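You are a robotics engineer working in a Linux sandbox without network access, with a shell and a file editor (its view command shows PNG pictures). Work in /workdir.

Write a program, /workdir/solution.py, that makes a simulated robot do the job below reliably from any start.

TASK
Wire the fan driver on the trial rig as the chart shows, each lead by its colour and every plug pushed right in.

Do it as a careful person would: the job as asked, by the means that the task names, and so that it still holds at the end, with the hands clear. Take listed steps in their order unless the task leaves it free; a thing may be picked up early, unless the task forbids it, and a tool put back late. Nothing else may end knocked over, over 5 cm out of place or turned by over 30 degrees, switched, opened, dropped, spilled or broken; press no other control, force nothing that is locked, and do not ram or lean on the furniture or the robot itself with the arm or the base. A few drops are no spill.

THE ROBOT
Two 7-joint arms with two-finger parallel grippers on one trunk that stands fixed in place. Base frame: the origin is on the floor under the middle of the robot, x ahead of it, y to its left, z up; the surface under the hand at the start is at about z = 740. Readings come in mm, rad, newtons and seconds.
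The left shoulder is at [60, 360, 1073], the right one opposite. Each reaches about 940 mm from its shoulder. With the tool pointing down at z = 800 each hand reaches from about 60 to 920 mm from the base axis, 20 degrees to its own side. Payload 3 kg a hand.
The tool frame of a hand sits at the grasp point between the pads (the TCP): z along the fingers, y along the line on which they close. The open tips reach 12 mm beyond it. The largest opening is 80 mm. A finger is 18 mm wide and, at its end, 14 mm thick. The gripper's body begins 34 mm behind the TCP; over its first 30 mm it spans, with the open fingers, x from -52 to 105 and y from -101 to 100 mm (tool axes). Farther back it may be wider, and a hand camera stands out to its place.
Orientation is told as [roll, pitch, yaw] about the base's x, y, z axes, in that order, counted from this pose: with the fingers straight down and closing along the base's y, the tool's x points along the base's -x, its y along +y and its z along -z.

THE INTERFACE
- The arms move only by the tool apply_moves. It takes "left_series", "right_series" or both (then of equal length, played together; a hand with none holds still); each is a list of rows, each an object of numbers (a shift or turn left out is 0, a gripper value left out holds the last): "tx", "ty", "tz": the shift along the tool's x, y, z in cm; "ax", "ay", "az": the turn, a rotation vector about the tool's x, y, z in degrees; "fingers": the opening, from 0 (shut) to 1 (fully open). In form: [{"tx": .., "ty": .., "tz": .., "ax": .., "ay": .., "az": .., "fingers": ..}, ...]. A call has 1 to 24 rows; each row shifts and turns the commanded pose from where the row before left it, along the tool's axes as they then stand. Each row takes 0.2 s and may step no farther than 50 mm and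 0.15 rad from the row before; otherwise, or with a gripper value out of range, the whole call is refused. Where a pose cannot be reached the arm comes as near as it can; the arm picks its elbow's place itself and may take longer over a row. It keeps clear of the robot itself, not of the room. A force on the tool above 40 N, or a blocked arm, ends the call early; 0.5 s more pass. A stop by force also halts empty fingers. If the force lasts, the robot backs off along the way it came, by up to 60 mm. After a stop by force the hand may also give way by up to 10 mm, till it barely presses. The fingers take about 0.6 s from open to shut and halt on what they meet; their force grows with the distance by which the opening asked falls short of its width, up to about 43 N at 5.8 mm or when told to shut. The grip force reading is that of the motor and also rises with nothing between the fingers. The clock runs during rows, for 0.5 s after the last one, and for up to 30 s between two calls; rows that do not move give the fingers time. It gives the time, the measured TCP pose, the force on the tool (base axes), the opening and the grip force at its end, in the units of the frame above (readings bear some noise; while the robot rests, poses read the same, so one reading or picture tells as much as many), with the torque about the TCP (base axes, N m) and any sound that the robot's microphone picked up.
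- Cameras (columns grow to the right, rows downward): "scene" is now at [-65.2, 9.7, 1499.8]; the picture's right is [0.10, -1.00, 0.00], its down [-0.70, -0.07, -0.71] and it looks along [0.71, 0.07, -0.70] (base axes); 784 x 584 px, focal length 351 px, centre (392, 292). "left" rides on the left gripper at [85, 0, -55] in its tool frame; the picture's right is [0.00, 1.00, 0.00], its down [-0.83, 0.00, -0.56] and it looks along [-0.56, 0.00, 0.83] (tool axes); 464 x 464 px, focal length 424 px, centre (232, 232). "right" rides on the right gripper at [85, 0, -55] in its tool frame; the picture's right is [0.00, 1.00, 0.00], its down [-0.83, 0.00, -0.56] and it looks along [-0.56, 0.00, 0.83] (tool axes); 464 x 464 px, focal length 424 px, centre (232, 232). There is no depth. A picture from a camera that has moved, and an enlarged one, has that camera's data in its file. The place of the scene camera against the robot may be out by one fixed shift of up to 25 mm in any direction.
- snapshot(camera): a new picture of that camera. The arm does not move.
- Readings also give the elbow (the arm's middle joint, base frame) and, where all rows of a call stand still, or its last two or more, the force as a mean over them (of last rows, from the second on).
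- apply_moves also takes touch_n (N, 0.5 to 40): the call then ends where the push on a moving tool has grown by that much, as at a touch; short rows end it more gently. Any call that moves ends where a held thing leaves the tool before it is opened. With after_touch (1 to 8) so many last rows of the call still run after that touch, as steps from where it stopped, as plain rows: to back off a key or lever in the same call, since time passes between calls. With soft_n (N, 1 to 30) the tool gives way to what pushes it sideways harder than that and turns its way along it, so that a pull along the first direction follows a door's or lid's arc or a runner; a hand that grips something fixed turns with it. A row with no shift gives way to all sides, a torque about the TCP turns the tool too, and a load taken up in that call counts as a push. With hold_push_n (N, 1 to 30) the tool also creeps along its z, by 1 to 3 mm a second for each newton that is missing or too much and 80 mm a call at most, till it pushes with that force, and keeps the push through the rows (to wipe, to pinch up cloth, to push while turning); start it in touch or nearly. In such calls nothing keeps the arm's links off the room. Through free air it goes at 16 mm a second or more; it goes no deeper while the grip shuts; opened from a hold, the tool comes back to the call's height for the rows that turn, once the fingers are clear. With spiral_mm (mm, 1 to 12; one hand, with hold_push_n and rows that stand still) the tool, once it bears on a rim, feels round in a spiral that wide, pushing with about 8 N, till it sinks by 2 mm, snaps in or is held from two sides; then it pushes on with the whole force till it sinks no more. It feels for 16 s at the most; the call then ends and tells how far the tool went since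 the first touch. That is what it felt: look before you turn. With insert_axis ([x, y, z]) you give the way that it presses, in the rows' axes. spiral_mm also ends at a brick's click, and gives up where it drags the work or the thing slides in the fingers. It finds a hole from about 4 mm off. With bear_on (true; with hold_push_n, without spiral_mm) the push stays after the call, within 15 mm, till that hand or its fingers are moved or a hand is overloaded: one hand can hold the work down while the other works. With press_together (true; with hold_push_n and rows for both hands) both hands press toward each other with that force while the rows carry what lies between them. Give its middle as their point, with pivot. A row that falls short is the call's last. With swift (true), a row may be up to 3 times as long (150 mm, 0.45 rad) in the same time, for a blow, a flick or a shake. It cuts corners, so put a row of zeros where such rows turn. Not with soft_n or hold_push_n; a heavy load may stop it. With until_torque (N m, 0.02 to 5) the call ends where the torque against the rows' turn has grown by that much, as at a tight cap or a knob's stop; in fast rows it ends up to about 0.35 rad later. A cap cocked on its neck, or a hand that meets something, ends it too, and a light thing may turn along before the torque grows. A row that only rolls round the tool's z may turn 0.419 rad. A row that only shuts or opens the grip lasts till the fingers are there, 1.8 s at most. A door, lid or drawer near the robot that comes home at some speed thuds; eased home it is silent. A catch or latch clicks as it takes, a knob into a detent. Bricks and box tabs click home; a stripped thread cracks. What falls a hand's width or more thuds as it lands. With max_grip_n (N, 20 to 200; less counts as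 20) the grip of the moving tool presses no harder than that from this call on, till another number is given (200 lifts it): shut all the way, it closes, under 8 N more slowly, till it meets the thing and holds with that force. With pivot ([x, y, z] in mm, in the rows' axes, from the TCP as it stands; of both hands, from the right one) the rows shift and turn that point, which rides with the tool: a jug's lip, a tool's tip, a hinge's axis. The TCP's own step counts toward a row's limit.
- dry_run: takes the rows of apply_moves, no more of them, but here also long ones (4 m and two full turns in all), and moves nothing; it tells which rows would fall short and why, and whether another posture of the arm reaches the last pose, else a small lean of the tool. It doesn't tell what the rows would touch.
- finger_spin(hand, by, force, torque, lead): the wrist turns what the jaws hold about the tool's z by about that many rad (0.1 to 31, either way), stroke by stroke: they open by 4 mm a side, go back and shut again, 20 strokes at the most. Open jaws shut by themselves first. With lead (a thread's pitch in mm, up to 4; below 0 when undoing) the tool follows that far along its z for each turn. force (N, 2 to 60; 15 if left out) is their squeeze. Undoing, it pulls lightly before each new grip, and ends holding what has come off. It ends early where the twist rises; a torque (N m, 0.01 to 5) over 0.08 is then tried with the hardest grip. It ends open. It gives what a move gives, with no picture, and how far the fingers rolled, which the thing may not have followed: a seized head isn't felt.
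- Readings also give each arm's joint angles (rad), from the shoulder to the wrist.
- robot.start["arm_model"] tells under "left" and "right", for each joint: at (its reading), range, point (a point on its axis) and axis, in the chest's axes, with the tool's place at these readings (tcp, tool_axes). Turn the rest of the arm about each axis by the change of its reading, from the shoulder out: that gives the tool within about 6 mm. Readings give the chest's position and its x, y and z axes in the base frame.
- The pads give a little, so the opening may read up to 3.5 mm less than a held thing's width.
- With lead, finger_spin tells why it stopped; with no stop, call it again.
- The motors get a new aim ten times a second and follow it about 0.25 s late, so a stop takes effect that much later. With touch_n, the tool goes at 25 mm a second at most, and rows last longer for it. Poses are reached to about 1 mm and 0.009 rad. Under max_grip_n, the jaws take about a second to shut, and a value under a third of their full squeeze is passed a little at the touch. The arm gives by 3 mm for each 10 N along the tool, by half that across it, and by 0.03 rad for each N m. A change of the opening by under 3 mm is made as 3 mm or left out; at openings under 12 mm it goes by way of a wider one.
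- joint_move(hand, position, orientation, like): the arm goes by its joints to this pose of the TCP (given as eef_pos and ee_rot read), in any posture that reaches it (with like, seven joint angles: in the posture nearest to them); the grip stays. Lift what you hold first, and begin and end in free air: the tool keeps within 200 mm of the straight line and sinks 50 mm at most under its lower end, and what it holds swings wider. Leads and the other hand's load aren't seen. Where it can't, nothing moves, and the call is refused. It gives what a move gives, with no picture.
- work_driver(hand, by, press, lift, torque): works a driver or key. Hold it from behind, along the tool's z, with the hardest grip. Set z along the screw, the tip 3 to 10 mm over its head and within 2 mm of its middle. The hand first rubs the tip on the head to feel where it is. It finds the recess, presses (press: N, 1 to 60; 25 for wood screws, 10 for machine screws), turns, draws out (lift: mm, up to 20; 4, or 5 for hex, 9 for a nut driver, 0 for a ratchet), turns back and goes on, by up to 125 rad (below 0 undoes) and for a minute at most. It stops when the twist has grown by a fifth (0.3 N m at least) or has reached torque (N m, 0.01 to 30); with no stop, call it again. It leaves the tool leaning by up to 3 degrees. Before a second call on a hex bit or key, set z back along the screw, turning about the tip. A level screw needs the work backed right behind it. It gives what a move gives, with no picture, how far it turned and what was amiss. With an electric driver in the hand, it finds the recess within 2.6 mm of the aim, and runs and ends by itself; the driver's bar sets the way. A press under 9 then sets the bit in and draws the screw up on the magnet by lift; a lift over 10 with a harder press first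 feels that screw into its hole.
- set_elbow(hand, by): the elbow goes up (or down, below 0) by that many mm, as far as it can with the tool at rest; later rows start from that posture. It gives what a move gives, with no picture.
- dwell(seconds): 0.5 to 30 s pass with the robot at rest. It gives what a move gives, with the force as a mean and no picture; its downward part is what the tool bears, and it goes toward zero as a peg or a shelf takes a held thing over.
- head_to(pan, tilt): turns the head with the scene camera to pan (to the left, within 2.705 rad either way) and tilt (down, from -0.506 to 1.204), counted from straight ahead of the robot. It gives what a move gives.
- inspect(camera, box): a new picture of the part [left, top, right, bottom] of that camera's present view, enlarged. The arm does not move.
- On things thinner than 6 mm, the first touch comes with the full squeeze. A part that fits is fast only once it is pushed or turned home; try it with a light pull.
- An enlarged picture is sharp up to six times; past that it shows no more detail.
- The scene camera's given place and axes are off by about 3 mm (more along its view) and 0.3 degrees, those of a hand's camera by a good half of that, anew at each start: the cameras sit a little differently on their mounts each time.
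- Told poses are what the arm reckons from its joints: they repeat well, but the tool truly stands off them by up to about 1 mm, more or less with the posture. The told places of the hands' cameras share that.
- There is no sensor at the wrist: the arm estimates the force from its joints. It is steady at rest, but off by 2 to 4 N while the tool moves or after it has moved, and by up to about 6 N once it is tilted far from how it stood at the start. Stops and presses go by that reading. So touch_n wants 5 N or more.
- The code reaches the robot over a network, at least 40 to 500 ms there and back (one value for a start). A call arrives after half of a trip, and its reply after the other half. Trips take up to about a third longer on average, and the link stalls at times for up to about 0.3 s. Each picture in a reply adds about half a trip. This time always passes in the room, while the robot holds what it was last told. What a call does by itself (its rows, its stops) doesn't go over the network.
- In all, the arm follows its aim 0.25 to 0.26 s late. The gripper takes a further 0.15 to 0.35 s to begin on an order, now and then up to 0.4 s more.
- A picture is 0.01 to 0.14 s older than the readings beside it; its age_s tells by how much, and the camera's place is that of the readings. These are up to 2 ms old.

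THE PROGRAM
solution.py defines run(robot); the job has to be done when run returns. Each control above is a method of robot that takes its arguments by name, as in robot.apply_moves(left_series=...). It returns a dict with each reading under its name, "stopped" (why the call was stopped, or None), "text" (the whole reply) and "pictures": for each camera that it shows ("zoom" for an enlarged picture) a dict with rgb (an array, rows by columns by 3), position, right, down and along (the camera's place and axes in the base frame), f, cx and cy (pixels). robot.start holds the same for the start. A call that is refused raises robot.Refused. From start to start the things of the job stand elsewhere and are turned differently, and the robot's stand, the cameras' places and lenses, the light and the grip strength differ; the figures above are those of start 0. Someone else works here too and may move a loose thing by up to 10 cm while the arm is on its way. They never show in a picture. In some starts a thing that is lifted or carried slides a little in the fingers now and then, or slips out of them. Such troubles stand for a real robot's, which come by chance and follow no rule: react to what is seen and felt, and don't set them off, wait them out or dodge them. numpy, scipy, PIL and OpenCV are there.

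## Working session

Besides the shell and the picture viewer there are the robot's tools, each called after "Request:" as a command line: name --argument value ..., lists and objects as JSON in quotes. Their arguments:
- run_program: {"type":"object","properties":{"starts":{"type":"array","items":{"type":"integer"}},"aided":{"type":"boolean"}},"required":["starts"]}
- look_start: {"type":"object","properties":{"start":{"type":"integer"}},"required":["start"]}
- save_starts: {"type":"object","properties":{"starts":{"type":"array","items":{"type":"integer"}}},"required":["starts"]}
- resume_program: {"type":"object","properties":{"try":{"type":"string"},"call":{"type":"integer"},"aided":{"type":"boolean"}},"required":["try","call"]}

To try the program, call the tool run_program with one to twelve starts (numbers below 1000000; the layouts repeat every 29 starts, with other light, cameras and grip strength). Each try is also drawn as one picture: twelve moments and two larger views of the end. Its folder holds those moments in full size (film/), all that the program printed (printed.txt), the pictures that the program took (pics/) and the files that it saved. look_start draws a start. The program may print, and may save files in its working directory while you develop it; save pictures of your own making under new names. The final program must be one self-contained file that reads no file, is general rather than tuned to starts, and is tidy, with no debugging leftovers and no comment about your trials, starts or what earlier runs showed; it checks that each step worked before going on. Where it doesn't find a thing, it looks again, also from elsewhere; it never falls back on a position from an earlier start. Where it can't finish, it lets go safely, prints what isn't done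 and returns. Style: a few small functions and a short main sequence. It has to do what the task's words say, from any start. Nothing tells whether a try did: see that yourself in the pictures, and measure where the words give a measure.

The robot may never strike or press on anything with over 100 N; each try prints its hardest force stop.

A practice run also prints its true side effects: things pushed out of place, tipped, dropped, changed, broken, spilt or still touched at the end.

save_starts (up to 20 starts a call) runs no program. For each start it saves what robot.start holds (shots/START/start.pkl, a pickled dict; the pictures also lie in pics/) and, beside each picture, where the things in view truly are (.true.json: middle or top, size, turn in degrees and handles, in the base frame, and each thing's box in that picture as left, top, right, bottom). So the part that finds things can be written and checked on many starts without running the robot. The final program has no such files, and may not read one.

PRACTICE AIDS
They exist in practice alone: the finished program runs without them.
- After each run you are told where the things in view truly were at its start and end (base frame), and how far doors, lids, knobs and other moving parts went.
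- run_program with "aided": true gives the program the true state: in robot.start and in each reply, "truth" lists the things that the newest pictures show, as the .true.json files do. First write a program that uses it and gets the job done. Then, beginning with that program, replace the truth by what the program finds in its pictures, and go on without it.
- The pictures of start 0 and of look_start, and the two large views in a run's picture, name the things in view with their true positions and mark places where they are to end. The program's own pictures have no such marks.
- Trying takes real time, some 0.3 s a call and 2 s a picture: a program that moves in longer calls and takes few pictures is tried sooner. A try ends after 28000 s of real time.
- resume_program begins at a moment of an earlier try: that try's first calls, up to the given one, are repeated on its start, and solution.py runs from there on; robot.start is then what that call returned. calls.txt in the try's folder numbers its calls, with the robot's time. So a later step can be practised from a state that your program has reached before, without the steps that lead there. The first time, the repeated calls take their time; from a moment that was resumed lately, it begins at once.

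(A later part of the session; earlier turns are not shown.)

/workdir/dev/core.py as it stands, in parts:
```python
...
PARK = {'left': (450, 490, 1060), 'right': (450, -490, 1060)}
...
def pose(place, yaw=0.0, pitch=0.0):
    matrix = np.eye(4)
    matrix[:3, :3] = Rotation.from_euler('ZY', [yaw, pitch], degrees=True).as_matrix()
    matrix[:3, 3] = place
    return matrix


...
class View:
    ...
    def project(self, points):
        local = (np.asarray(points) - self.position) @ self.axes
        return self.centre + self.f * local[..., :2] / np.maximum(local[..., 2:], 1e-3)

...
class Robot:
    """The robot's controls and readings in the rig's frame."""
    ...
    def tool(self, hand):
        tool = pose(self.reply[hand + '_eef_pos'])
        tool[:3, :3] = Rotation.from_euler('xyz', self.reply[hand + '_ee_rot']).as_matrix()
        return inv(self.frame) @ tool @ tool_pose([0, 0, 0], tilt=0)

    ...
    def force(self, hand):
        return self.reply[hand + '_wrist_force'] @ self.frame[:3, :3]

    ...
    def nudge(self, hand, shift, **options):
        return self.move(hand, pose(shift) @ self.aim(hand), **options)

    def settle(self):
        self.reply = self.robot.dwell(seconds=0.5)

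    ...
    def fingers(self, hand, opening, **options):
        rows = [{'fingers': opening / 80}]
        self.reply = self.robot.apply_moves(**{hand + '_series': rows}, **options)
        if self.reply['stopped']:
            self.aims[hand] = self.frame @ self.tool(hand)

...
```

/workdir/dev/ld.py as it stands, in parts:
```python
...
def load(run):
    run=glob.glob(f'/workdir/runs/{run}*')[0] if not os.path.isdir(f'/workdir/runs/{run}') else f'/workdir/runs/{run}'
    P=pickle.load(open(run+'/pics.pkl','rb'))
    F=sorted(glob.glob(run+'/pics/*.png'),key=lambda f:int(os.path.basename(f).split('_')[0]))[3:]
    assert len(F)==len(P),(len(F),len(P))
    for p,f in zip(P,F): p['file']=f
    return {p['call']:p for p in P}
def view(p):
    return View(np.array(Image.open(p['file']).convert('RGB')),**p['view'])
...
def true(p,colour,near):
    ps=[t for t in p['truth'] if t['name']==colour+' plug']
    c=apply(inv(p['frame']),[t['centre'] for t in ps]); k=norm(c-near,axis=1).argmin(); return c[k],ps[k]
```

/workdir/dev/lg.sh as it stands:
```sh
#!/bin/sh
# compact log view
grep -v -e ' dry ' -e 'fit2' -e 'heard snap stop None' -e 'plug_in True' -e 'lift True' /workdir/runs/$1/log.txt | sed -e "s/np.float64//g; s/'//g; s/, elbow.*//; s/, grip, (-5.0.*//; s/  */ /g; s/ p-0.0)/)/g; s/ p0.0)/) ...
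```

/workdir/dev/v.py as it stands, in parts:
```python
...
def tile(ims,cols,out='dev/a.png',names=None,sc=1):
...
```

```bash
cd /workdir && for r in 014_start15 014_start6 014_start1 014_start10; do echo == $r; grep -e ' push ' -e PRESS -e '!!' -e RIG runs/$r/log.txt | grep -v 'heard snap stop None' | sed -e 's/np.True_/T/g; s/np.False_/F/g; s/  */ /g' | cut -c1-220 ; done
```

```text
== 014_start15
 25.2 c21 RIG True (758.7 -0.5 0.0 y0 p-0.0) shift [-8.8 8.3 -8.2]
 114.5 c97 !! apply_moves heard None stop stopped in row 4 (right hand): the held thing left the tool; the commanded pose is now the measured one
 136.3 c116 !! apply_moves heard None stop stopped in row 9 (left hand): the held thing left the tool; the commanded pose is now the measured one
 206.6 c173 push (True, T) [-36.6 -25.9 782.4] -33.1/1 -30.5/1 -28.5/6 -27.1/10 -26.2/15 -23.3/16 -21.2/20* -21.2/7 end [-21.2 -26.7 781.9]
 261.2 c218 push (True, T) [-37.9 27.3 784.2] -34.8/1 -31.3/1 -28.9/4 -28.3/8 -25.8/14 -24.6/18 -20.9/17* -19.9/21 -20.0/5 end [-20. 27.8 783.6]
 307.6 c260 push (True, T) [-35.9 305.5 784.9] -33.5/1 -31.0/0 -27.7/1 -25.8/4 -24.1/8 -20.7/8* -19.6/13 -19.2/20 -17.8/27 -18.0/3 end [-18. 305.7 783. ]
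 349.2 c296 push (False, T) [-42.7 186.1 787.4] -39.7/0 -37.1/-0 -34.2/0 -30.3/1 -29.2/5 -27.3/6 -26.2/12 -26.3/3 end [-26.3 185.8 785.2]
 349.2 c296 PRESS
 361.6 c308 push (True, T) [-51.6 184.4 782.3] -48.0/0 -45.2/0 -42.7/3 -42.4/9 -41.5/14 -38.2/15* -37.5/21 -37.9/4 end [-37.9 184.5 781.5]
 403.7 c346 push (True, T) [-31.7 -80.7 781.8] -28.8/-1 -26.1/-0 -23.8/1 -21.8/5 -19.6/9 -16.7/8* -16.6/17 -16.4/28 -16.5/2 end [-16.5 -80.8 781.4]
 442.8 c382 push (True, T) [ -28.2 -190. 779.8] -25.7/2 -25.2/8 -25.2/17 -21.0/17 -19.7/21 -17.9/23 -16.8/28* -16.9/3 end [ -16.9 -189.6 779.9]
 481.9 c417 push (True, T) [-31.3 82.3 780.9] -28.1/2 -25.9/5 -24.7/9 -22.5/12 -19.6/14* -19.4/23 -19.4/8 end [-19.4 81.7 781.2]
 522.5 c452 push (True, T) [ -29.6 -309.5 780.7] -26.5/-0 -25.1/3 -23.2/8 -22.1/13 -19.8/14 -17.6/20* -17.6/2 end [ -17.6 -309.7 780.7]
== 014_start6
 29.0 c21 RIG True (760.0 49.2 -0.0 y-1 p-0.0) shift [-1.8 3.3 -9.7]
 195.8 c136 push (False, T) [-31.1 81.2 779.9] -29.8/3 -29.4/13 -29.4/21 -25.2/15 -25.0/25 -22.9/31 -22.9/4 end [-22.9 80.7 779.7]
 195.8 c136 PRESS
 209.5 c147 push (False, F) [-48.1 81.9 780.8] -45.2/-1 -43.3/1 -42.9/11 -42.6/17 -42.1/26 -42.1/29 -42.4/6 end [-42.4 81.3 779.9]
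 228.0 c161 PRESS
 242.0 c172 push (False, T) [-49.5 78.3 780.2] -46.3/1 -44.8/3 -42.2/6 -41.9/15 -41.7/20 -41.6/29 -42.8/-1 end [-42.8 78.6 780.5]
 257.7 c185 PRESS
 271.9 c196 push (False, F) [-48.1 76.9 780.1] -45.3/-1 -42.9/1 -41.8/9 -41.5/14 -41.4/22 -41.2/31 -42.0/-0 end [-42. 77.4 780.1]
 319.5 c231 push (True, T) [-31. 27.7 779.8] -28.1/3 -27.6/11 -24.9/12 -24.5/20 -23.1/25 -20.3/27* -20.1/2 end [-20.1 27.4 779.1]
 339.1 c245 PRESS
 354.5 c257 push (False, F) [-47.2 25.6 780.5] -44.7/0 -41.7/1 -40.3/6 -40.0/15 -39.8/23 -39.6/29 -39.5/32 -40.4/2 end [-40.4 25.6 780.4]
 403.3 c293 push (True, T) [-32.1 -27.3 781.3] -29.3/-1 -26.7/3 -25.8/9 -23.6/12 -21.1/15 -18.7/17* -18.5/28 -18.5/-3 end [-18.5 -26.9 781.3]
 452.7 c330 push (True, T) [-32.9 -79.7 781.7] -30.2/2 -27.2/2 -25.6/6 -24.2/10 -21.8/15 -19.1/14* -18.4/21 -18.5/2 end [-18.5 -80.1 781.8]
 512.5 c376 push (True, T) [ -31.1 -189.5 782. ] -28.6/1 -26.9/3 -26.9/13 -26.8/22 -20.3/14 -18.6/18* -18.5/27 -18.6/1 end [ -18.6 -189.4 782.1]
 571.5 c422 push (True, T) [-32.9 305.2 781.6] -30.1/-1 -28.3/3 -26.3/9 -25.2/13 -22.4/12 -20.7/16* -20.6/28 -20.8/3 end [-20.8 305.1 782.1]
 618.4 c459 push (True, T) [-35.2 184.8 781.8] -32.5/-2 -29.2/-1 -27.6/3 -25.9/6 -23.5/10 -20.8/10* -20.5/17 -20.4/26 -20.5/-3 end [-20.5 184.8 781.9]
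 661.7 c494 push (True, T) [ -25.4 -309.2 780.1] -23.1/6 -21.5/9 -20.2/16 -17.7/17 -16.0/22* -16.0/11 end [ -16. -308.9 780.5]
== 014_start1
 26.3 c21 RIG True (756.8 -0.8 0.0 y0 p-0.0) shift [-11.3 14.7 -17.1]
 131.7 c109 push (True, T) [-35.6 -26.5 783.8] -32.9/1 -29.5/2 -27.8/6 -27.4/13 -25.1/17 -22.0/17 -20.2/21* -20.3/1 end [-20.3 -26.3 783.7]
 176.8 c146 push (True, T) [-30.7 82.5 780.9] -27.0/1 -25.5/5 -23.2/9 -21.6/13 -17.8/11* -17.7/20 -17.7/30 -17.7/10 end [-17.7 81.8 781.7]
 218.1 c182 push (False, T) [-37.8 -81.6 782.7] -34.8/2 -31.8/2 -29.5/3 -26.9/2 -25.0/10 -24.1/15 -21.8/19 -21.9/9 end [-21.9 -81. 782.1]
 218.1 c182 PRESS
 230.7 c194 push (False, F) [-45.2 -80.5 777. ] -41.7/2 -38.6/3 -38.2/10 -37.6/16 -37.2/23 -37.0/29 -36.8/32 -37.6/7 end [-37.6 -80.4 775.7]
 273.8 c231 push (True, T) [-30.8 186.3 782.8] -28.0/1 -25.7/2 -23.5/6 -21.9/11 -20.4/16 -16.6/14* -16.2/23 -16.3/8 end [-16.3 185.6 781.8]
 314.2 c267 push (True, T) [-29.5 306.9 781.7] -26.8/1 -24.5/5 -23.1/8 -21.5/13 -18.8/13 -16.5/16* -16.4/26 -16.5/8 end [-16.5 305.9 781.5]
 327.2 c280 PRESS
 340.1 c292 push (False, F) [-47. -81.3 780.9] -44.1/1 -40.6/2 -38.8/5 -38.4/12 -38.1/21 -37.9/28 -37.8/34 -38.2/5 end [-38.2 -81.6 780.5]
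 353.5 c305 PRESS
 366.5 c317 push (False, F) [-47. -81.8 781. ] -44.1/2 -40.9/2 -38.6/1 -38.3/9 -37.9/17 -37.7/26 -37.7/32 -38.2/5 end [-38.2 -81.5 780.9]
 425.6 c371 push (True, T) [ -31.4 -311.2 781.2] -28.4/3 -26.3/5 -24.0/6 -21.9/9 -18.6/9* -18.4/17 -18.3/26 -18.4/7 end [ -18.4 -310.1 781.6]
 466.5 c407 !! apply_moves heard None stop stopped in row 7 (left hand): the force on the tool changed by as much as was asked; the commanded pose now lies on the row's line, as far a
 531.5 c460 push (True, T) [-30.4 26.7 781. ] -26.6/3 -24.3/3 -22.4/7 -19.8/10 -17.3/10* -17.1/19 -17.1/29 -17.1/10 end [-17.1 27.5 781.6]
== 014_start10
 26.8 c21 RIG True (757.2 49.8 0.0 y0 p-0.0) shift [-12.4 -4.5 -9.2]
 205.4 c169 push (True, T) [-32.9 27.2 781.6] -29.6/-1 -26.6/0 -24.4/2 -22.6/7 -20.2/8 -17.6/11* -17.5/21 -17.5/1 end [-17.5 27.6 781.2]
 248.6 c204 push (True, T) [ -28.9 -189.7 779.2] -26.7/2 -26.7/11 -21.8/7 -18.8/9* -18.1/14 -18.0/23 -18.0/1 end [ -18. -189.6 780.2]
 290.6 c241 push (True, T) [-35.4 -26.4 781.9] -32.8/-2 -29.7/-3 -27.7/2 -26.1/7 -24.4/11 -23.4/19 -20.1/14* -19.2/21 -19.3/5 end [-19.3 -26.5 781.1]
 328.0 c273 push (False, F) [-32.7 -81.8 781.3] -29.9/-0 -27.4/0 -25.4/4 -25.4/5 end [-25.4 -80.7 781.2]
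 348.3 c294 push (True, T) [-33.6 -80.9 782.3] -30.0/1 -27.3/1 -26.0/4 -24.2/9 -22.8/13 -20.8/15 -17.8/15* -17.6/23 -17.6/7 end [-17.6 -80.5 781.2]
 423.3 c356 push (True, T) [-36.2 305.7 781.2] -33.5/-1 -30.6/-1 -27.8/-0 -26.4/4 -24.7/9 -21.7/8* -20.6/15 -20.5/24 -20.6/1 end [-20.6 305.7 780.8]
 466.9 c393 push (True, T) [-35.6 81.6 780.7] -32.8/-1 -29.8/1 -28.2/1 -26.5/5 -24.2/10 -21.4/11* -21.2/18 -21.3/3 end [-21.3 81.2 780.9]
 509.1 c431 push (True, T) [-40.3 185.4 782.9] -37.6/1 -34.5/-2 -31.5/-2 -29.0/-1 -27.4/4 -25.6/9 -24.3/13 -21.3/15* -20.4/23 -20.4/2 end [-20.4 185.2 781.4]
 547.8 c467 push (True, T) [ -30.5 -309.6 780.3] -26.8/1 -25.7/4 -23.8/8 -22.4/15 -20.6/16 -18.0/19* -17.9/28 -18.0/10 end [ -18. -309.6 780.8]
```

```bash
cd /workdir && for r in 014_start15 014_start6 014_start1 014_start10; do echo == $r; grep -e ' held ' -e ' sight' -e ' push ' -e 'JOB.*socket., [0-9]' runs/$r/log.txt | tail -n +3| sed -e 's/np.True_/T/g; s/np.False_/F/g; s/  */ /g' | awk '/JOB/{printf "\n%s %s %s ", $2,$4,$5} / sight /{printf "S%s %s %s ", $4,$5,$6} / held /{$1="";$3="";printf "%s ",$0} / push /{printf "P%s%s %s %s %s | ", $4,$5,$6,$7,$8}' | sed -e "s/'//g; s/score//; s/ y-*0 / /" | cut -c1-200; echo; done
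```

```text
== 014_start15
 c97  apply_moves heard None stop stopped in row 4 (right hand): the held thing left the tool; the commanded pose is now the measured one  c116  apply_moves heard None stop stopped in row 9 (left hand
c144 (left, blue, S[-2.1 0.5 0.7]  c160  (0.8 -0.3 0.9 p-0.9)  1.01 true [-48.8 -54.4 830. ] t90 vs [-50.3 -55. 829.8] P(True,T) [-36.6 -25.9 782.4] | 
c182 (left, red, S[-1.2 0.2 0.2]  c204  (3.9 -0.3 -0.3 p-7.8)  1.05 true [-48.7 -17.4 829. ] t94 vs [-47.9 -17.5 828.4] P(True,T) [-37.9 27.3 784.2] | 
c226 (left, red, S[-1.6 1.1 0.5]  c245  (2.5 -0.5 -1.0 p-5.5)  1.06 true [-49.1 347.6 829. ] t93 vs [-48.7 346.9 828.3] P(True,T) [-35.9 305.5 784.9] | 
c267 (left, green, S[-2.5 0.8 1.2]  c283  (8.6 -0.4 -0.9 p-9.2)  0.95 true [-47.4 155.6 831. ] t95 vs [-43.1 155. 829.3] P(False,T) [-42.7 186.1 787.4] | P(True,T) [-51.6 184.4 782.3] | 
c316 (right, green, S[ 3.5 -0.3  c332  (1.5 -0.2 -0.7 p0.1)  0.97 true [ -53.9 -110.4 828. ] t90 vs [ -49.8 -111.2 826.2] P(True,T) [-31.7 -80.7 781.8] | 
c353 (right, blue, S[ 3.1 -0.5  c369  (-2.0 -0.1 0.4 p1.7)  0.86 true [ -54.1 -219.4 828. ] t90 vs [ -53.6 -219.7 827.8] P(True,T) [ -28.2 -190. | 
c389 (left, yellow, S[-2. 0.3 0.4]  c405  (-4.8 -0.6 1.8 p0.9)  1.05 true [-50.6 53.6 829. ] t90 vs [-55.7 53.6 830.3] P(True,T) [-31.3 82.3 780.9] | 
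c424 (right, yellow, S[ 2. -0.6  c440  (-2.3 -0.1 0.4 p2.1)  1.07 true [ -53.3 -339.4 828. ] t90 vs [ -53.4 -339.2 827.8] P(True,T) [ -29.6 -309.5 | 

== 014_start6

c108 (left, yellow, S[-0.8 -1.1 0.1]  c124  (-3.4 -1.1 2.2 p2.0)  1.02 true [-50.5 54.4 829. ] t90 vs [-53.9 52.7 830.5] P(False,T) [-31.1 81.2 779.9] | P(False,F) [-48.1 81.9 780.8] | 
c155 (left, yellow, P(False,T) [-49.5 78.3 780.2] | 
c179 (left, yellow, P(False,F) [-48.1 76.9 780.1] | 
c203 (right, red, S[-1.6 0.3 0.8]  c219  (-4.4 -0.0 2.8 p1.7)  1.04 true [-53. -0.7 828. ] t90 vs [-56.7 -0.9 829.4] P(True,T) [-31. 27.7 779.8] | 
c239 (left, red, P(False,F) [-47.2 25.6 780.5] | 
c264 (left, blue, S[ 0.6 -1.2  c280  (-1.3 -1.0 0.6 p1.2)  1.01 true [-54.5 -53.7 830. ] t90 vs [-55. -56. 830.] P(True,T) [-32.1 -27.3 781.3] | 
c301 (right, green, S[0.4 0.5 0.6]  c317  (0.1 -0.4 1.3 p-0.5)  0.90 true [ -53. -109.7 828. ] t90 vs [ -52.5 -109.8 828.1] P(True,T) [-32.9 -79.7 781.7] | 
c338 (right, blue, S[ 2.3 -0.1  c363  (-0.1 -0.5 1.1 p-0.2)  0.90 true [ -52.5 -175.7 829. ] t90 vs [ -52.5 -175.7 830.1] P(True,T) [ -31.1 -189.5 | 
c384 (left, red, S[-2.8 -0.2 0.9]  c409  (-3.2 -1.4 1.6 p0.6)  1.00 true [-53.8 319.3 828. ] t90 vs [-54.8 317.5 829.7] P(True,T) [-32.9 305.2 781.6] | 
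c429 (left, green, S[-0.7 -0.5 0.4]  c445  (0.9 -1.1 0.8 p0.8)  0.95 true [-54.4 157.3 827. ] t90 vs [-51.6 155.8 827.2] P(True,T) [-35.2 184.8 781.8] | 
c467 (right, yellow, S[1.8 0.1 1.  c483  (-7.1 -0.0 3.0 p3.0)  1.01 true [ -52. -338.7 829. ] t90 vs [ -57.2 -338.9 831.8] P(True,T) [ -25.4 -309.2 | 

== 014_start1

c80 (left, blue, S[-0.4 0.6 1.3]  c96  (2.1 -0.5 -0.0 p-2.3)  1.02 true [-50. -56.1 829. ] t90 vs [-51.8 -56.9 829.4] P(True,T) [-35.6 -26.5 783.8] | 
c117 (left, yellow, S[-1. 0.4 1.6]  c133  (-4.7 -0.6 2.5 p0.8)  1.08 true [-48.7 54.9 828. ] t90 vs [-54.3 54.1 830.1] P(True,T) [-30.7 82.5 780.9] | 
c153 (right, green, S[ 2.3 -1.1  c169  (6.8 -0.6 -1.8 p-0.9)  0.95 true [ -49.1 -108.1 829. ] t89 vs [ -43.8 -109.2 825.9] P(False,T) [-37.8 -81.6 782.7] | P(False,F) [-45.2 -80.5 777. | 
c202 (left, green, S[-0. 1.1 1.3]  c218  (-2.0 -0.5 1.6 p-0.3)  0.98 true [-51.4 157.9 828. ] t90 vs [-52.8 157.2 829.2] P(True,T) [-30.8 186.3 782.8] | 
c238 (left, red, S[-0.1 1.6 1.4]  c254  (-3.9 -0.5 2.1 p0.8)  1.07 true [-50.1 277.9 829. ] t90 vs [-54.5 277.5 830.7] P(True,T) [-29.5 306.9 781.7] | 
c274 (right, green, P(False,F) [-47. -81.3 780.9] | 
c299 (right, green, P(False,F) [-47. -81.8 781. | 
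c342 (right, yellow, S[ 1.6 -1.5  c358  (-0.8 -0.4 -0.8 p1.5)  1.09 true [ -50.7 -337.1 830. ] t90 vs [ -51.9 -338.6 829.1] P(True,T) [ -31.4 -311.2 | 
c399 (left, red, S[-0.4 0.5 1.3]  c415  (3.7 -1.0 2.2 p22.9)  1.01 true [-47.8 -1.1 833. ] t77 vs [-48. -2.1 832.1] 
c425 (right, red, S[ 4.1 -1.  c447  (0.5 -0.6 -0.9 p0.8)  1.03 true [-51.9 -16.1 829. ] t90 vs [-50.9 -17.4 827.4] P(True,T) [-30.4 26.7 781. | 

== 014_start10

c140 (right, red, S[ 3.1 -1.1  c156  (2.0 -1.1 -0.9 p-0.4)  1.01 true [-52.2 -1.7 829. ] t90 vs [-50.4 -2.3 826.8] P(True,T) [-32.9 27.2 781.6] | 
c176 (right, blue, S[ 4.3 -1.3  c192  (-0.8 -1.4 -0.2 p0.7)  0.86 true [ -52.5 -217.7 828. ] t90 vs [ -53.8 -218.5 826.5] P(True,T) [ -28.9 -189.7 | 
c211 (left, blue, S[-3.1 0.7 1.1]  c227  (-1.1 0.2 1.9 p-1.4)  1.01 true [-49.3 -54.7 831. ] t91 vs [-52.2 -54.1 831.6] P(True,T) [-35.4 -26.4 781.9] | 
c248 (right, green, S[ 3.6 -1.2  c264  (3.6 -1.3 -1.3 p-0.8)  0.99 true [ -52.4 -109.7 827. ] t90 vs [ -48.9 -110.8 824.7] P(False,F) [-32.7 -81.8 781.3] | S[ 3. -1.  c280  (3.2 -1.0 -1.3 y-0 p-0.9) s
c323 (left, red, S[-1.9 1.6 1.8]  c342  (0.4 0.3 2.7 p-0.3)  1.01 true [-47.6 348.3 830. ] t90 vs [-50.6 348.7 831. ] P(True,T) [-36.2 305.7 781.2] | 
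c364 (left, yellow, S[-2.3 0.5 0.9]  c380  (-0.0 -0.0 2.5 p-0.7)  1.07 true [-47.1 53.3 829. ] t90 vs [-51.4 53.7 830.2] P(True,T) [-35.6 81.6 780.7] | 
c400 (left, green, S[-2.6 1.2 1.  c416  (5.1 0.2 1.2 p-2.4)  0.96 true [-48.9 156.3 828. ] t90 vs [-47. 156.8 827.7] P(True,T) [-40.3 185.4 782.9] | 
c438 (right, yellow, S[ 2.9 -1.4  c454  (-0.5 -1.0 -0.6 p1.4)  1.05 true [ -49.8 -338.7 831. ] t90 vs [ -49.8 -339.2 828.8] P(True,T) [ -30.5 -309.6 | 
```

```bash
cd /workdir && sh dev/lg.sh 014_start6 170 | awk '$1>190 && $1<365'; sh dev/lg.sh 014_start1 170 | awk '$1>215 && $1<245 || $1>315&&$1<545'; cat > dev/t10.py <<'EOF'
from ld import *
ims=[];names=[]
for run,cs in (('014_start6',(155,179,239)),('014_start1',(274,299))):
    P=load(run)
    for c0 in cs:
        cl=[c for c in sorted(P) if c>c0 and P[c]['camera']!='scene'][:2]
        p=P[cl[1]]; col=p['tag'][6:]; v=view(p)
        tc,t=true(p,col,(p['tool'][p['camera']]@pose([0,0,55]))[:3,3]); print(run,c0,t)
        u=v.project(tc).astype(int); ims.append(v.rgb[max(u[1]-90,0):u[1]+70,u[0]-70:u[0]+70]); names.append(f'{run} {c0}')
tile(ims,5,'/workdir/dev/a.png',names,sc=2.3)
EOF
cd dev; python3 t10.py
```

```text
 195.8 c136 push (False, np.True_) [-31.1 81.2 779.9] -29.8/3 -29.4/13 -29.4/21 -25.2/15 -25.0/25 -22.9/31 -22.9/4 end [-22.9 80.7 779.7]
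 195.8 c136 PRESS
 209.5 c147 push (False, np.False_) [-48.1 81.9 780.8] -45.2/-1 -43.3/1 -42.9/11 -42.6/17 -42.1/26 -42.1/29 -42.4/6 end [-42.4 81.3 779.9]
 218.3 c154 SURVEY r(-212 216 y100) r(-259 -246 y-120) y(-142 -407 y-76) g(-104 355 y82) g(-164 -146 y-99) b(-123 -215 y-119) b(-224 150 y124) | in 2:-3.5,-1.0
 218.3 c155 JOB (left, yellow, (-16.5 80.0 774.0 y0), socket, 2, grip, (-31.0 0.0 7.0 y0 p-20.0)
 224.0 c156 off left [-2. -1.4 -0.8] ang 0.5 F [ 0.1 -1.2 1.7]
 228.0 c161 close (-16.1 79.5 774.0 y1) true [-16.7 81.6 773. ] t94
 228.0 c161 PRESS
 232.3 c163 off left [-2.3 -0.8 -1.6] ang 0.4 F [1.9 0.1 4.2]
 242.0 c172 push (False, np.True_) [-49.5 78.3 780.2] -46.3/1 -44.8/3 -42.2/6 -41.9/15 -41.7/20 -41.6/29 -42.8/-1 end [-42.8 78.6 780.5]
 247.9 c178 SURVEY r(-212 216 y100) r(-259 -246 y-121) y(-142 -407 y-76) g(-104 355 y82) g(-164 -146 y-99) b(-123 -215 y-119) b(-224 150 y124) | in 2:-2.7,-1.9
 247.9 c179 JOB (left, yellow, (-15.7 79.1 774.0 y0), socket, 2, grip, (-31.0 0.0 7.0 y0 p-20.0)
 257.7 c185 close (-15.1 78.8 774.0 y3) true [-16.7 80.6 773. ] t92
 257.7 c185 PRESS
 271.9 c196 push (False, np.False_) [-48.1 76.9 780.1] -45.3/-1 -42.9/1 -41.8/9 -41.5/14 -41.4/22 -41.2/31 -42.0/-0 end [-42. 77.4 780.1]
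 277.8 c202 SURVEY r(-212 216 y100) r(-259 -246 y-121) y(-142 -407 y-77) g(-104 355 y82) g(-164 -145 y-98) b(-123 -215 y-119) b(-225 150 y124) | in 2:-2.6,-1.5
 277.8 c203 JOB (right, red, (-259.5 -245.9 y-121), socket, 3, grip, (-6.5 0.0 8.5 y0 p-20.0)
 288.9 c207 off right [-1.8 -0.3 -2. ] ang 0.3 F [-1.6 -1.1 1.5]
 290.2 c209 close (-259.2 -246.7 y-120) true [-258.8 -246.5 747. ] t90
 295.3 c212 take True gap 12.8 z 754.2
 301.2 c214 off right [-1.5 0.5 -3.2] ang 0.3 F [-2.2 -1.7 2.2]
 304.2 c217 off right [-0.9 0.1 -3. ] ang 0.2 F [-1.7 -0.4 0.6]
 305.4 c219 sight [-1.6 0.3 0.8]
 305.4 c219 held (-4.4 -0.0 2.8 y-0 p1.7) score 1.04 true [-53. -0.7 828. ] t90 vs [-56.7 -0.9 829.4]
 307.9 c220 off right [-1.9 0.2 -3.3] ang 0.3 F [-3.3 -1.5 2.6]
 310.2 c222 off right [-1.4 0.1 -2.6] ang 0.3 F [-2.4 -0.8 2. ]
 312.4 c224 off right [-1.5 0.1 -3.5] ang 0.3 F [-2.3 -1.8 1.5]
 319.5 c231 push (True, np.True_) [-31. 27.7 779.8] -28.1/3 -27.6/11 -24.9/12 -24.5/20 -23.1/25 -20.3/27* -20.1/2 end [-20.1 27.4 779.1]
 322.2 c233 off right [-1.5 0.2 -3.1] ang 0.0 F [-1.3 -1.8 1.7]
 329.3 c238 SURVEY r(-190 222 y94) y(-142 -407 y-76) g(-105 355 y82) g(-165 -145 y-96) b(-123 -215 y-119) b(-225 150 y124) | in 2:-2.4,-1.4 3:-2.0,-0.4
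 329.3 c239 JOB (left, red, (-15.0 26.6 774.0 y0), socket, 3, grip, (-31.0 0.0 7.0 y0 p-20.0)
 335.1 c240 off left [-3. -0.5 -0.2] ang 0.4 F [ 0.8 -1.8 3.2]
 337.8 c243 off left [-2.7 -0.6 -0.3] ang 0.3 F [ 2.2 -1.9 2.5]
 339.1 c245 close (-14.0 26.0 774.0 y-0) true [-15.2 27.7 773. ] t94
 339.1 c245 PRESS
 354.5 c257 push (False, np.False_) [-47.2 25.6 780.5] -44.7/0 -41.7/1 -40.3/6 -40.0/15 -39.8/23 -39.6/29 -39.5/32 -40.4/2 end [-40.4 25.6 780.4]
 357.1 c259 off left [-2.4 -0.8 -0.3] ang 0.0 F [1.9 1. 3.4]
 360.2 c263 SURVEY r(-190 222 y94) y(-142 -407 y-76) g(-105 355 y82) g(-166 -145 y-96) b(-123 -215 y-119) b(-225 150 y124) | in 2:-2.5,-1.2 3:-1.7,-0.6
 360.2 c264 JOB (left, blue, (-224.6 149.9 y124), socket, 4, grip, (-6.5 0.0 8.5 y0 p-20.0)
 218.1 c182 push (False, np.True_) [-37.8 -81.6 782.7] -34.8/2 -31.8/2 -29.5/3 -26.9/2 -25.0/10 -24.1/15 -21.8/19 -21.9/9 end [-21.9 -81. 782.1]
 218.1 c182 PRESS
 230.7 c194 push (False, np.False_) [-45.2 -80.5 777. ] -41.7/2 -38.6/3 -38.2/10 -37.6/16 -37.2/23 -37.0/29 -36.8/32 -37.6/7 end [-37.6 -80.4 775.7]
 239.1 c201 SURVEY r(-121 328 y90) r(-121 -183 y-89) y(-226 -379 y-88) g(-156 249 y81) b(-22 -347 y-66) | in 2:0.2,-0.0 4:0.6,-0.2 5:-1.9,0.1
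 239.1 c202 JOB (left, green, (-155.6 249.1 y81), socket, 1, grip, (-6.5 0.0 8.5 y0 p-20.0)
 319.4 c273 SURVEY r(-136 -108 y-87) y(-226 -379 y-87) b(-22 -347 y-66) | in 0:-0.1,0.1 1:-0.0,0.0 2:-0.0,-0.1 4:0.2,-0.0 5:-2.3,0.2
 319.4 c274 JOB (right, green, (-15.3 -80.8 774.0 y0), socket, 5, grip, (-31.0 0.0 7.0 y0 p-20.0)
 327.2 c280 close (-15.1 -81.9 774.0 y-0) true [-13. -80.2 774. ] t91
 327.2 c280 PRESS
 340.1 c292 push (False, np.False_) [-47. -81.3 780.9] -44.1/1 -40.6/2 -38.8/5 -38.4/12 -38.1/21 -37.9/28 -37.8/34 -38.2/5 end [-38.2 -81.6 780.5]
 345.7 c298 SURVEY r(-136 -108 y-87) y(-226 -379 y-87) b(-22 -347 y-66) | in 0:-0.1,0.1 1:0.1,0.1 2:0.0,-0.1 4:0.4,-0.1 5:-2.5,0.2
 345.7 c299 JOB (right, green, (-15.5 -80.8 774.0 y0), socket, 5, grip, (-31.0 0.0 7.0 y0 p-20.0)
 353.5 c305 close (-15.4 -82.0 774.0 y-0) true [-13. -80.2 773. ] t93
 353.5 c305 PRESS
 366.5 c317 push (False, np.False_) [-47. -81.8 781. ] -44.1/2 -40.9/2 -38.6/1 -38.3/9 -37.9/17 -37.7/26 -37.7/32 -38.2/5 end [-38.2 -81.5 780.9]
 372.0 c323 SURVEY r(-136 -108 y-88) y(-226 -379 y-87) b(-22 -347 y-66) | in 0:-0.1,0.1 1:0.2,0.1 2:0.1,-0.1 4:0.5,-0.0 5:-2.3,0.1
 372.0 c326 JOB (right, blue, (-22.3 -347.0 y-66), socket, None, grip, (-0.7 -4.8 15.5 y82 p-28.0)
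 380.9 c332 close (-21.5 -348.0 y-66) true [ -20.7 -346.1 747. ] t90
 386.8 c335 take False gap 0.6 z 763.8
 392.2 c341 SURVEY r(-136 -108 y-88) y(-226 -379 y-88) b(-17 -346 y-60) | in 0:-0.0,0.2 1:0.2,0.1 2:0.1,-0.1 4:0.4,-0.1 5:-2.4,0.1
 392.2 c342 JOB (right, yellow, (-226.0 -379.1 y-88), socket, 7, grip, (-6.5 0.0 8.5 y0 p-20.0)
 400.2 c348 close (-225.5 -378.8 y-88) true [-223.8 -378.6 747. ] t90
 404.6 c351 take True gap 13.0 z 755.5
 412.9 c358 sight [ 1.6 -1.5 -1.5]
 412.9 c358 held (-0.8 -0.4 -0.8 y-0 p1.5) score 1.09 true [ -50.7 -337.1 830. ] t90 vs [ -51.9 -338.6 829.1]
 425.6 c371 push (True, np.True_) [ -31.4 -311.2 781.2] -28.4/3 -26.3/5 -24.0/6 -21.9/9 -18.6/9* -18.4/17 -18.3/26 -18.4/7 end [ -18.4 -310.1 781.6]
 430.9 c377 SURVEY r(-136 -108 y-88) b(-17 -346 y-60) | in 0:-0.0,0.2 1:0.1,0.1 2:0.1,-0.1 4:0.4,-0.0 5:-2.2,0.2 7:-0.5,-0.0
 430.9 c378 JOB (right, red, (-136.3 -108.2 y-88), socket, None, grip, (-0.0 -2.7 16.1 y90 p-20.0)
 439.7 c384 close (-134.6 -109.5 y-88) true [-134.1 -106.8 747. ] t90
 444.8 c387 take True gap 26.0 z 763.0
 451.4 c391 laid (-244.9 -49.2 746.9 y-85 p-0.1) gap 26.0
 456.6 c397 SURVEY r(-257 -72 y-134) b(-17 -346 y-59) | in 0:-0.2,0.1 1:0.2,0.2 2:0.1,-0.1 4:0.4,-0.0 5:-2.2,0.3 7:-0.5,-0.0
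 456.6 c399 JOB (left, red, (-257.4 -72.4 y-134), socket, 3, grip, (-6.5 0.0 8.5 y0 p-20.0)
 461.9 c400 off left [ 1.5 1.7 -2.8] ang 0.6 F [-1.3 0.1 1.3]
 464.3 c403 off left [ 1.4 1.9 -3.1] ang 0.4 F [-0.7 -1.5 1.7]
 465.4 c405 close (-257.1 -70.7 y-121) true [-257. -71.5 750. ] t75
 466.5 c406 off left [ 1.8 1.9 -3.1] ang 0.3 F [-0.5 -0.5 1.3]
 466.5 c407 !! apply_moves heard None stop stopped in row 7 (left hand): the force on the tool changed by as much as was asked; the commanded pose now lies on the rows li
 468.8 c407 off left [ 2.2 2.4 -0.9] ang 0.3 F [-0.3 0.2 2.7]
 470.1 c408 take True gap 13.2 z 754.6
 479.3 c415 sight [-0.4 0.5 1.3]
 479.3 c415 held (3.7 -1.0 2.2 y-0 p22.9) score 1.01 true [-47.8 -1.1 833. ] t77 vs [-48. -2.1 832.1]
 479.3 c415 plug_in False
 485.7 c418 laid (-245.0 -53.0 747.4 y-85 p0.2) gap 13.2
 491.1 c424 SURVEY r(-253 -61 y-85) b(-17 -346 y-59) | in 0:-0.2,0.1 1:0.2,0.3 2:0.0,-0.1 4:0.3,-0.0 5:-2.1,0.3 7:-0.3,0.2
 491.1 c425 JOB (right, red, (-252.9 -60.8 y-85), socket, 3, grip, (-6.5 0.0 8.5 y0 p-20.0)
 499.6 c431 close (-251.3 -60.1 y-85) true [-250. -59.5 747. ] t90
 504.0 c434 take True gap 13.2 z 754.9
 508.8 c436 off right [ 1.2 -0.2 -2.4] ang 0.5 F [-1.8 -2. 1.1]
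 518.8 c447 sight [ 4.1 -1. -2. ]
 518.8 c447 held (0.5 -0.6 -0.9 y0 p0.8) score 1.03 true [-51.9 -16.1 829. ] t90 vs [-50.9 -17.4 827.4]
 531.5 c460 push (True, np.True_) [-30.4 26.7 781. ] -26.6/3 -24.3/3 -22.4/7 -19.8/10 -17.3/10* -17.1/19 -17.1/29 -17.1/10 end [-17.1 27.5 781.6]
 539.5 c467 SURVEY b(-16 -346 y-60) | in 0:-0.1,0.1 1:0.1,0.2 2:0.1,-0.1 3:0.0,0.1 4:0.3,-0.0 5:-2.0,0.3 7:-0.2,0.0
 539.5 c467 JOB None
014_start6 155 {'name': 'yellow plug', 'centre': [744.0, 131.0, 773.0], 'size': [14.0, 14.0, 46.0], 'yaw': -66.0, 'tilt': 94, 'foot_top_z': [763.0, 782.0]}
014_start6 179 {'name': 'yellow plug', 'centre': [744.0, 130.0, 773.0], 'size': [14.0, 14.0, 46.0], 'yaw': -72.0, 'tilt': 92, 'foot_top_z': [765.0, 782.0]}
014_start6 239 {'name': 'red plug', 'centre': [745.0, 77.0, 773.0], 'size': [14.0, 14.0, 46.0], 'yaw': -129.0, 'tilt': 94, 'foot_top_z': [764.0, 782.0]}
014_start1 274 {'name': 'green plug', 'centre': [744.0, -81.0, 774.0], 'size': [14.0, 14.0, 46.0], 'yaw': 97.0, 'tilt': 91, 'foot_top_z': [765.0, 782.0]}
014_start1 299 {'name': 'green plug', 'centre': [744.0, -81.0, 773.0], 'size': [14.0, 14.0, 46.0], 'yaw': 104.0, 'tilt': 93, 'foot_top_z': [764.0, 782.0]}
```

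View /workdir/dev/a.png

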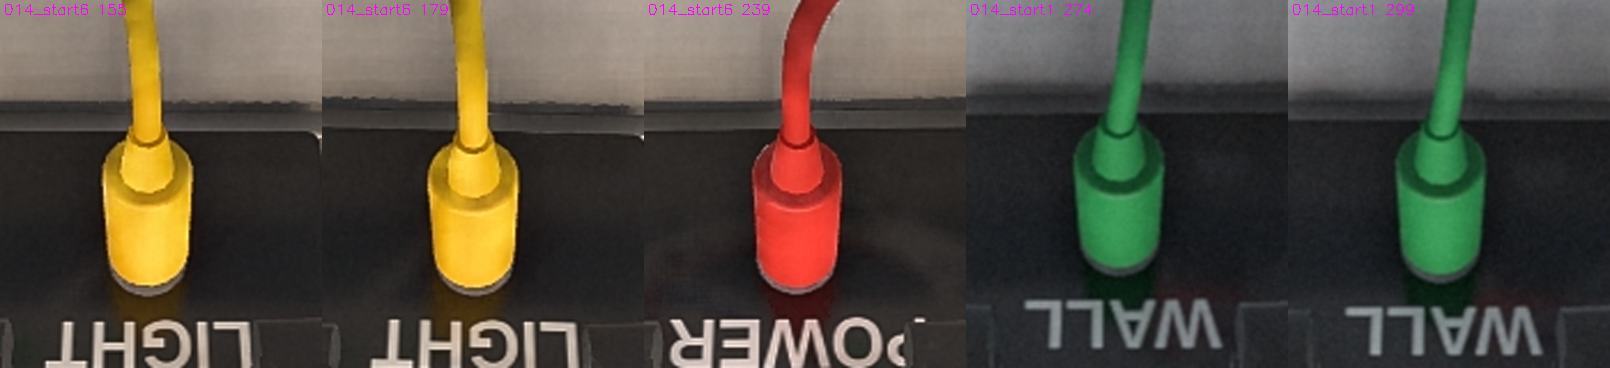

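```bash
cd /workdir && cat > dev/x1.py <<'EOF'

np.set_printoptions(precision=1,suppress=True,linewidth=200)
def run(robot):
    robot=Robot(robot)
    hand=min(PARK,key=lambda h:robot.tool(h)[2,3])
    robot.settle(); f0=robot.force(hand); t0=robot.tool(hand)[:3,3]
    print(hand,t0,f0,robot.reply[hand+'_finger_gap'],robot.reply[hand+'_finger_force'])
    def show(n): print(n,robot.tool(hand)[:3,3]-t0,robot.force(hand),np.round(np.array(robot.reply[hand+'_ft_torque']),2).tolist(),robot.reply.get('heard'))
    for _ in range(5):
        if -robot.force(hand)[0]>22: break
        robot.nudge(hand,[min(3,(27+robot.force(hand)[0])/3),0,0]); show('push')
    for d in ((0,1),(0,1),(0,-2),(0,-1),(0,-1),(0,2),(1,0),(1,0),(-2,0),(-1,0),(-1,0),(2,0)):
        robot.nudge(hand,[np.clip((26+robot.force(hand)[0])/3.5,-1,2),*d]); show(d)
    robot.nudge(hand,[-8,0,0]); show('off')
    robot.fingers(hand,25)
EOF
cat dev/core.py dev/x1.py > solution.py
```

```text
(no output)
```

Request:
resume_program --try "014_start6" --call 136

```text
start 6: the program ran to its end; ended at 213 s after 17 calls; force stops 0; side effects: none; picture: runs/015_start6/film.png
truly, at the start (base frame, mm): red lead middle [718.0, 8.0, 743.0]; red plug middle [715.0, 264.0, 747.0], turned -180.0 degrees; red plug middle [726.0, -249.0, 747.0], turned 2.0 degrees; blue lead middle [704.0, -58.0, 743.0]; blue plug middle [727.0, 157.0, 747.0], turned 153.0 degrees; blue plug middle [680.0, -273.0, 747.0], turned 1.0 degrees; green lead middle [624.0, 156.0, 743.0]; green plug middle [656.0, 405.0, 747.0], turned 172.0 degrees; green plug middle [594.0, -93.0, 747.0], turned -7.0 degrees; yellow lead middle [553.0, -64.0, 743.0]; yellow plug middle [487.0, 230.0, 747.0], turned 13.0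 degrees; yellow plug middle [617.0, -358.0, 747.0], turned -168.0 degrees
truly, at the end (base frame, mm): red lead middle [580.0, 27.0, 745.0]; red plug middle [548.0, 268.0, 747.0], turned -172.0 degrees; red plug middle [499.0, -195.0, 747.0], turned 147.0 degrees; blue lead middle [641.0, 26.0, 744.0]; blue plug middle [535.0, 202.0, 747.0], turned -147.0 degrees; blue plug middle [636.0, -165.0, 747.0], turned -29.0 degrees; green lead middle [624.0, 156.0, 743.0]; green plug middle [656.0, 405.0, 747.0], turned 172.0 degrees; green plug middle [595.0, -94.0, 747.0], turned -7.0 degrees; yellow lead middle [602.0, -70.0, 747.0]; yellow plug middle [617.0, -358.0, 747.0], turned -167.0 degrees; wiring chart middle [1009.0, 179.0, 873.0], turned -84.0 degrees
left [737.4 130.1 779.6] [-3.9  0.   3. ] 13.0 26.8
push [0. 0. 0.] [-14.    1.6   5.1] [-0.02, 0.04, -0.15] None
push [0.  0.  0.1] [-24.4   3.    7.6] [-0.02, 0.08, -0.1] None
(0, 1) [0.1 0.  0.2] [-26.6   3.1   5.9] [-0.01, 0.14, -0.1] None
(0, 1) [0.1 0.  0.2] [-22.3   2.3   3.2] [-0.01, 0.16, -0.1] None
(0, -2) [0.1 0.  0.2] [-27.5   3.4   7.6] [0.0, 0.13, -0.09] None
(0, -1) [0.1 0.  0.1] [-27.7   3.6   9.1] [0.01, 0.11, -0.11] None
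(0, -1) [0.1 0.  0.1] [-28.7   3.9  11.2] [0.01, 0.08, -0.09] None
(0, 2) [0.1 0.  0.1] [-23.9   2.8   6.9] [0.0, 0.09, -0.09] None
(1, 0) [0.2 0.  0.1] [-23.4   1.2   7. ] [-0.02, 0.1, -0.11] None
(1, 0) [0.2 0.1 0.1] [-26.3   0.3   7.5] [-0.02, 0.1, -0.13] None
(-2, 0) [0.2 0.1 0.1] [-27.4   3.4   7.5] [0.0, 0.11, -0.13] None
(-1, 0) [0.2 0.  0.1] [-28.    5.    7.7] [0.01, 0.1, -0.11] None
(-1, 0) [0.2 0.  0.1] [-25.4   5.8   7.1] [0.04, 0.11, -0.09] None
(2, 0) [0.2 0.  0.1] [-24.2   2.6   7. ] [0.02, 0.11, -0.07] None
off [ 0.2  0.1 -0.1] [ 1.6 -1.2  0.7] [-0.02, 0.13, -0.19] None
```

Request:
resume_program --try "014_start1" --call 292

```text
start 1: the program ran to its end; ended at 357 s after 18 calls; force stops 0; side effects: none; picture: runs/016_start1/film.png
truly, at the start (base frame, mm): red lead middle [639.0, 73.0, 743.0]; red plug middle [639.0, 329.0, 747.0], turned 180.0 degrees; red plug middle [640.0, -183.0, 747.0], turned 1.0 degrees; blue lead middle [727.0, -136.0, 743.0]; blue plug middle [731.0, 80.0, 747.0], turned 170.0 degrees; blue plug middle [723.0, -352.0, 747.0], turned 4.0 degrees; green lead middle [549.0, 4.0, 743.0]; green plug middle [604.0, 247.0, 747.0], turned 166.0 degrees; green plug middle [488.0, -238.0, 747.0], turned -12.0 degrees; yellow lead middle [524.0, -80.0, 743.0]; yellow plug middle [517.0, 222.0, 747.0], turned 1.0 degrees; yellow plug middle [534.0, -381.0, 747.0], turned -179.0 degrees
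truly, at the end (base frame, mm): red lead middle [626.0, 137.0, 748.0]; red plug middle [746.0, 305.0, 774.0], turned -40.0 degrees; red plug middle [623.0, -109.0, 747.0], turned -178.0 degrees; blue lead middle [671.0, -156.0, 749.0]; blue plug middle [746.0, -27.0, 774.0], turned -92.0 degrees; blue plug middle [737.0, -347.0, 747.0], turned -156.0 degrees; green lead middle [631.0, 50.0, 753.0]; green plug middle [746.0, 185.0, 774.0], turned 174.0 degrees; green plug middle [746.0, -81.0, 773.0], turned 102.0 degrees; yellow lead middle [568.0, -97.0, 748.0]; yellow plug middle [746.0, 81.0, 774.0], turned -82.0 degrees; yellow plug middle [534.0, -380.0, 747.0], turned -179.0 degrees; wiring chart middle [1077.0, -13.0, 873.0], turned -79.0 degrees
right [718.6 -82.5 781.2] [-3.7  0.   0.6] 9.0 0.5
push [ 0.3  0.4 -0.4] [-11.9   0.3   0.9] [0.04, -0.07, -0.03] None
push [ 0.3  0.5 -0.9] [-19.7  -1.9   3. ] [0.1, 0.01, 0.01] None
push [ 0.5  0.8 -1.5] [-26.4  -2.9   4.5] [0.02, 0.06, -0.03] None
(0, 1) [ 0.6  0.8 -1.5] [-25.8  -2.7   2.2] [0.02, 0.09, -0.03] None
(0, 1) [2.3 0.8 0.3] [-22.5  -2.2   0.4] [0.13, -0.05, -0.04] snap
(0, -2) [2.3 0.8 0.3] [-26.   -3.7   4.8] [0.11, -0.05, -0.07] None
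(0, -1) [2.3 0.8 0.1] [-26.7  -4.    6.5] [0.11, -0.07, -0.06] None
(0, -1) [2.2 0.8 0. ] [-26.9  -4.3   6.7] [0.13, -0.08, -0.06] None
(0, 2) [2.2 0.9 0. ] [-25.8  -3.7   5.2] [0.11, -0.03, -0.05] None
(1, 0) [2.2 0.9 0. ] [-25.9  -5.3   3.8] [0.12, -0.03, -0.08] None
(1, 0) [2.2 1.1 0. ] [-26.7  -6.4   4.1] [0.06, -0.06, -0.11] None
(-2, 0) [2.2 1.  0. ] [-25.3  -3.4   3.1] [0.1, -0.04, -0.07] None
(-1, 0) [2.2 0.8 0. ] [-24.9  -1.7   2.7] [0.12, -0.06, -0.04] None
(-1, 0) [2.2 0.5 0. ] [-24.2  -0.3   2.6] [0.15, -0.04, 0.0] None
(2, 0) [2.3 0.6 0. ] [-28.1  -3.7   3.7] [0.12, -0.02, -0.04] None
off [1.6 0.1 0.3] [-4.1  0.1 -1.4] [0.14, -0.1, 0.0] None
```

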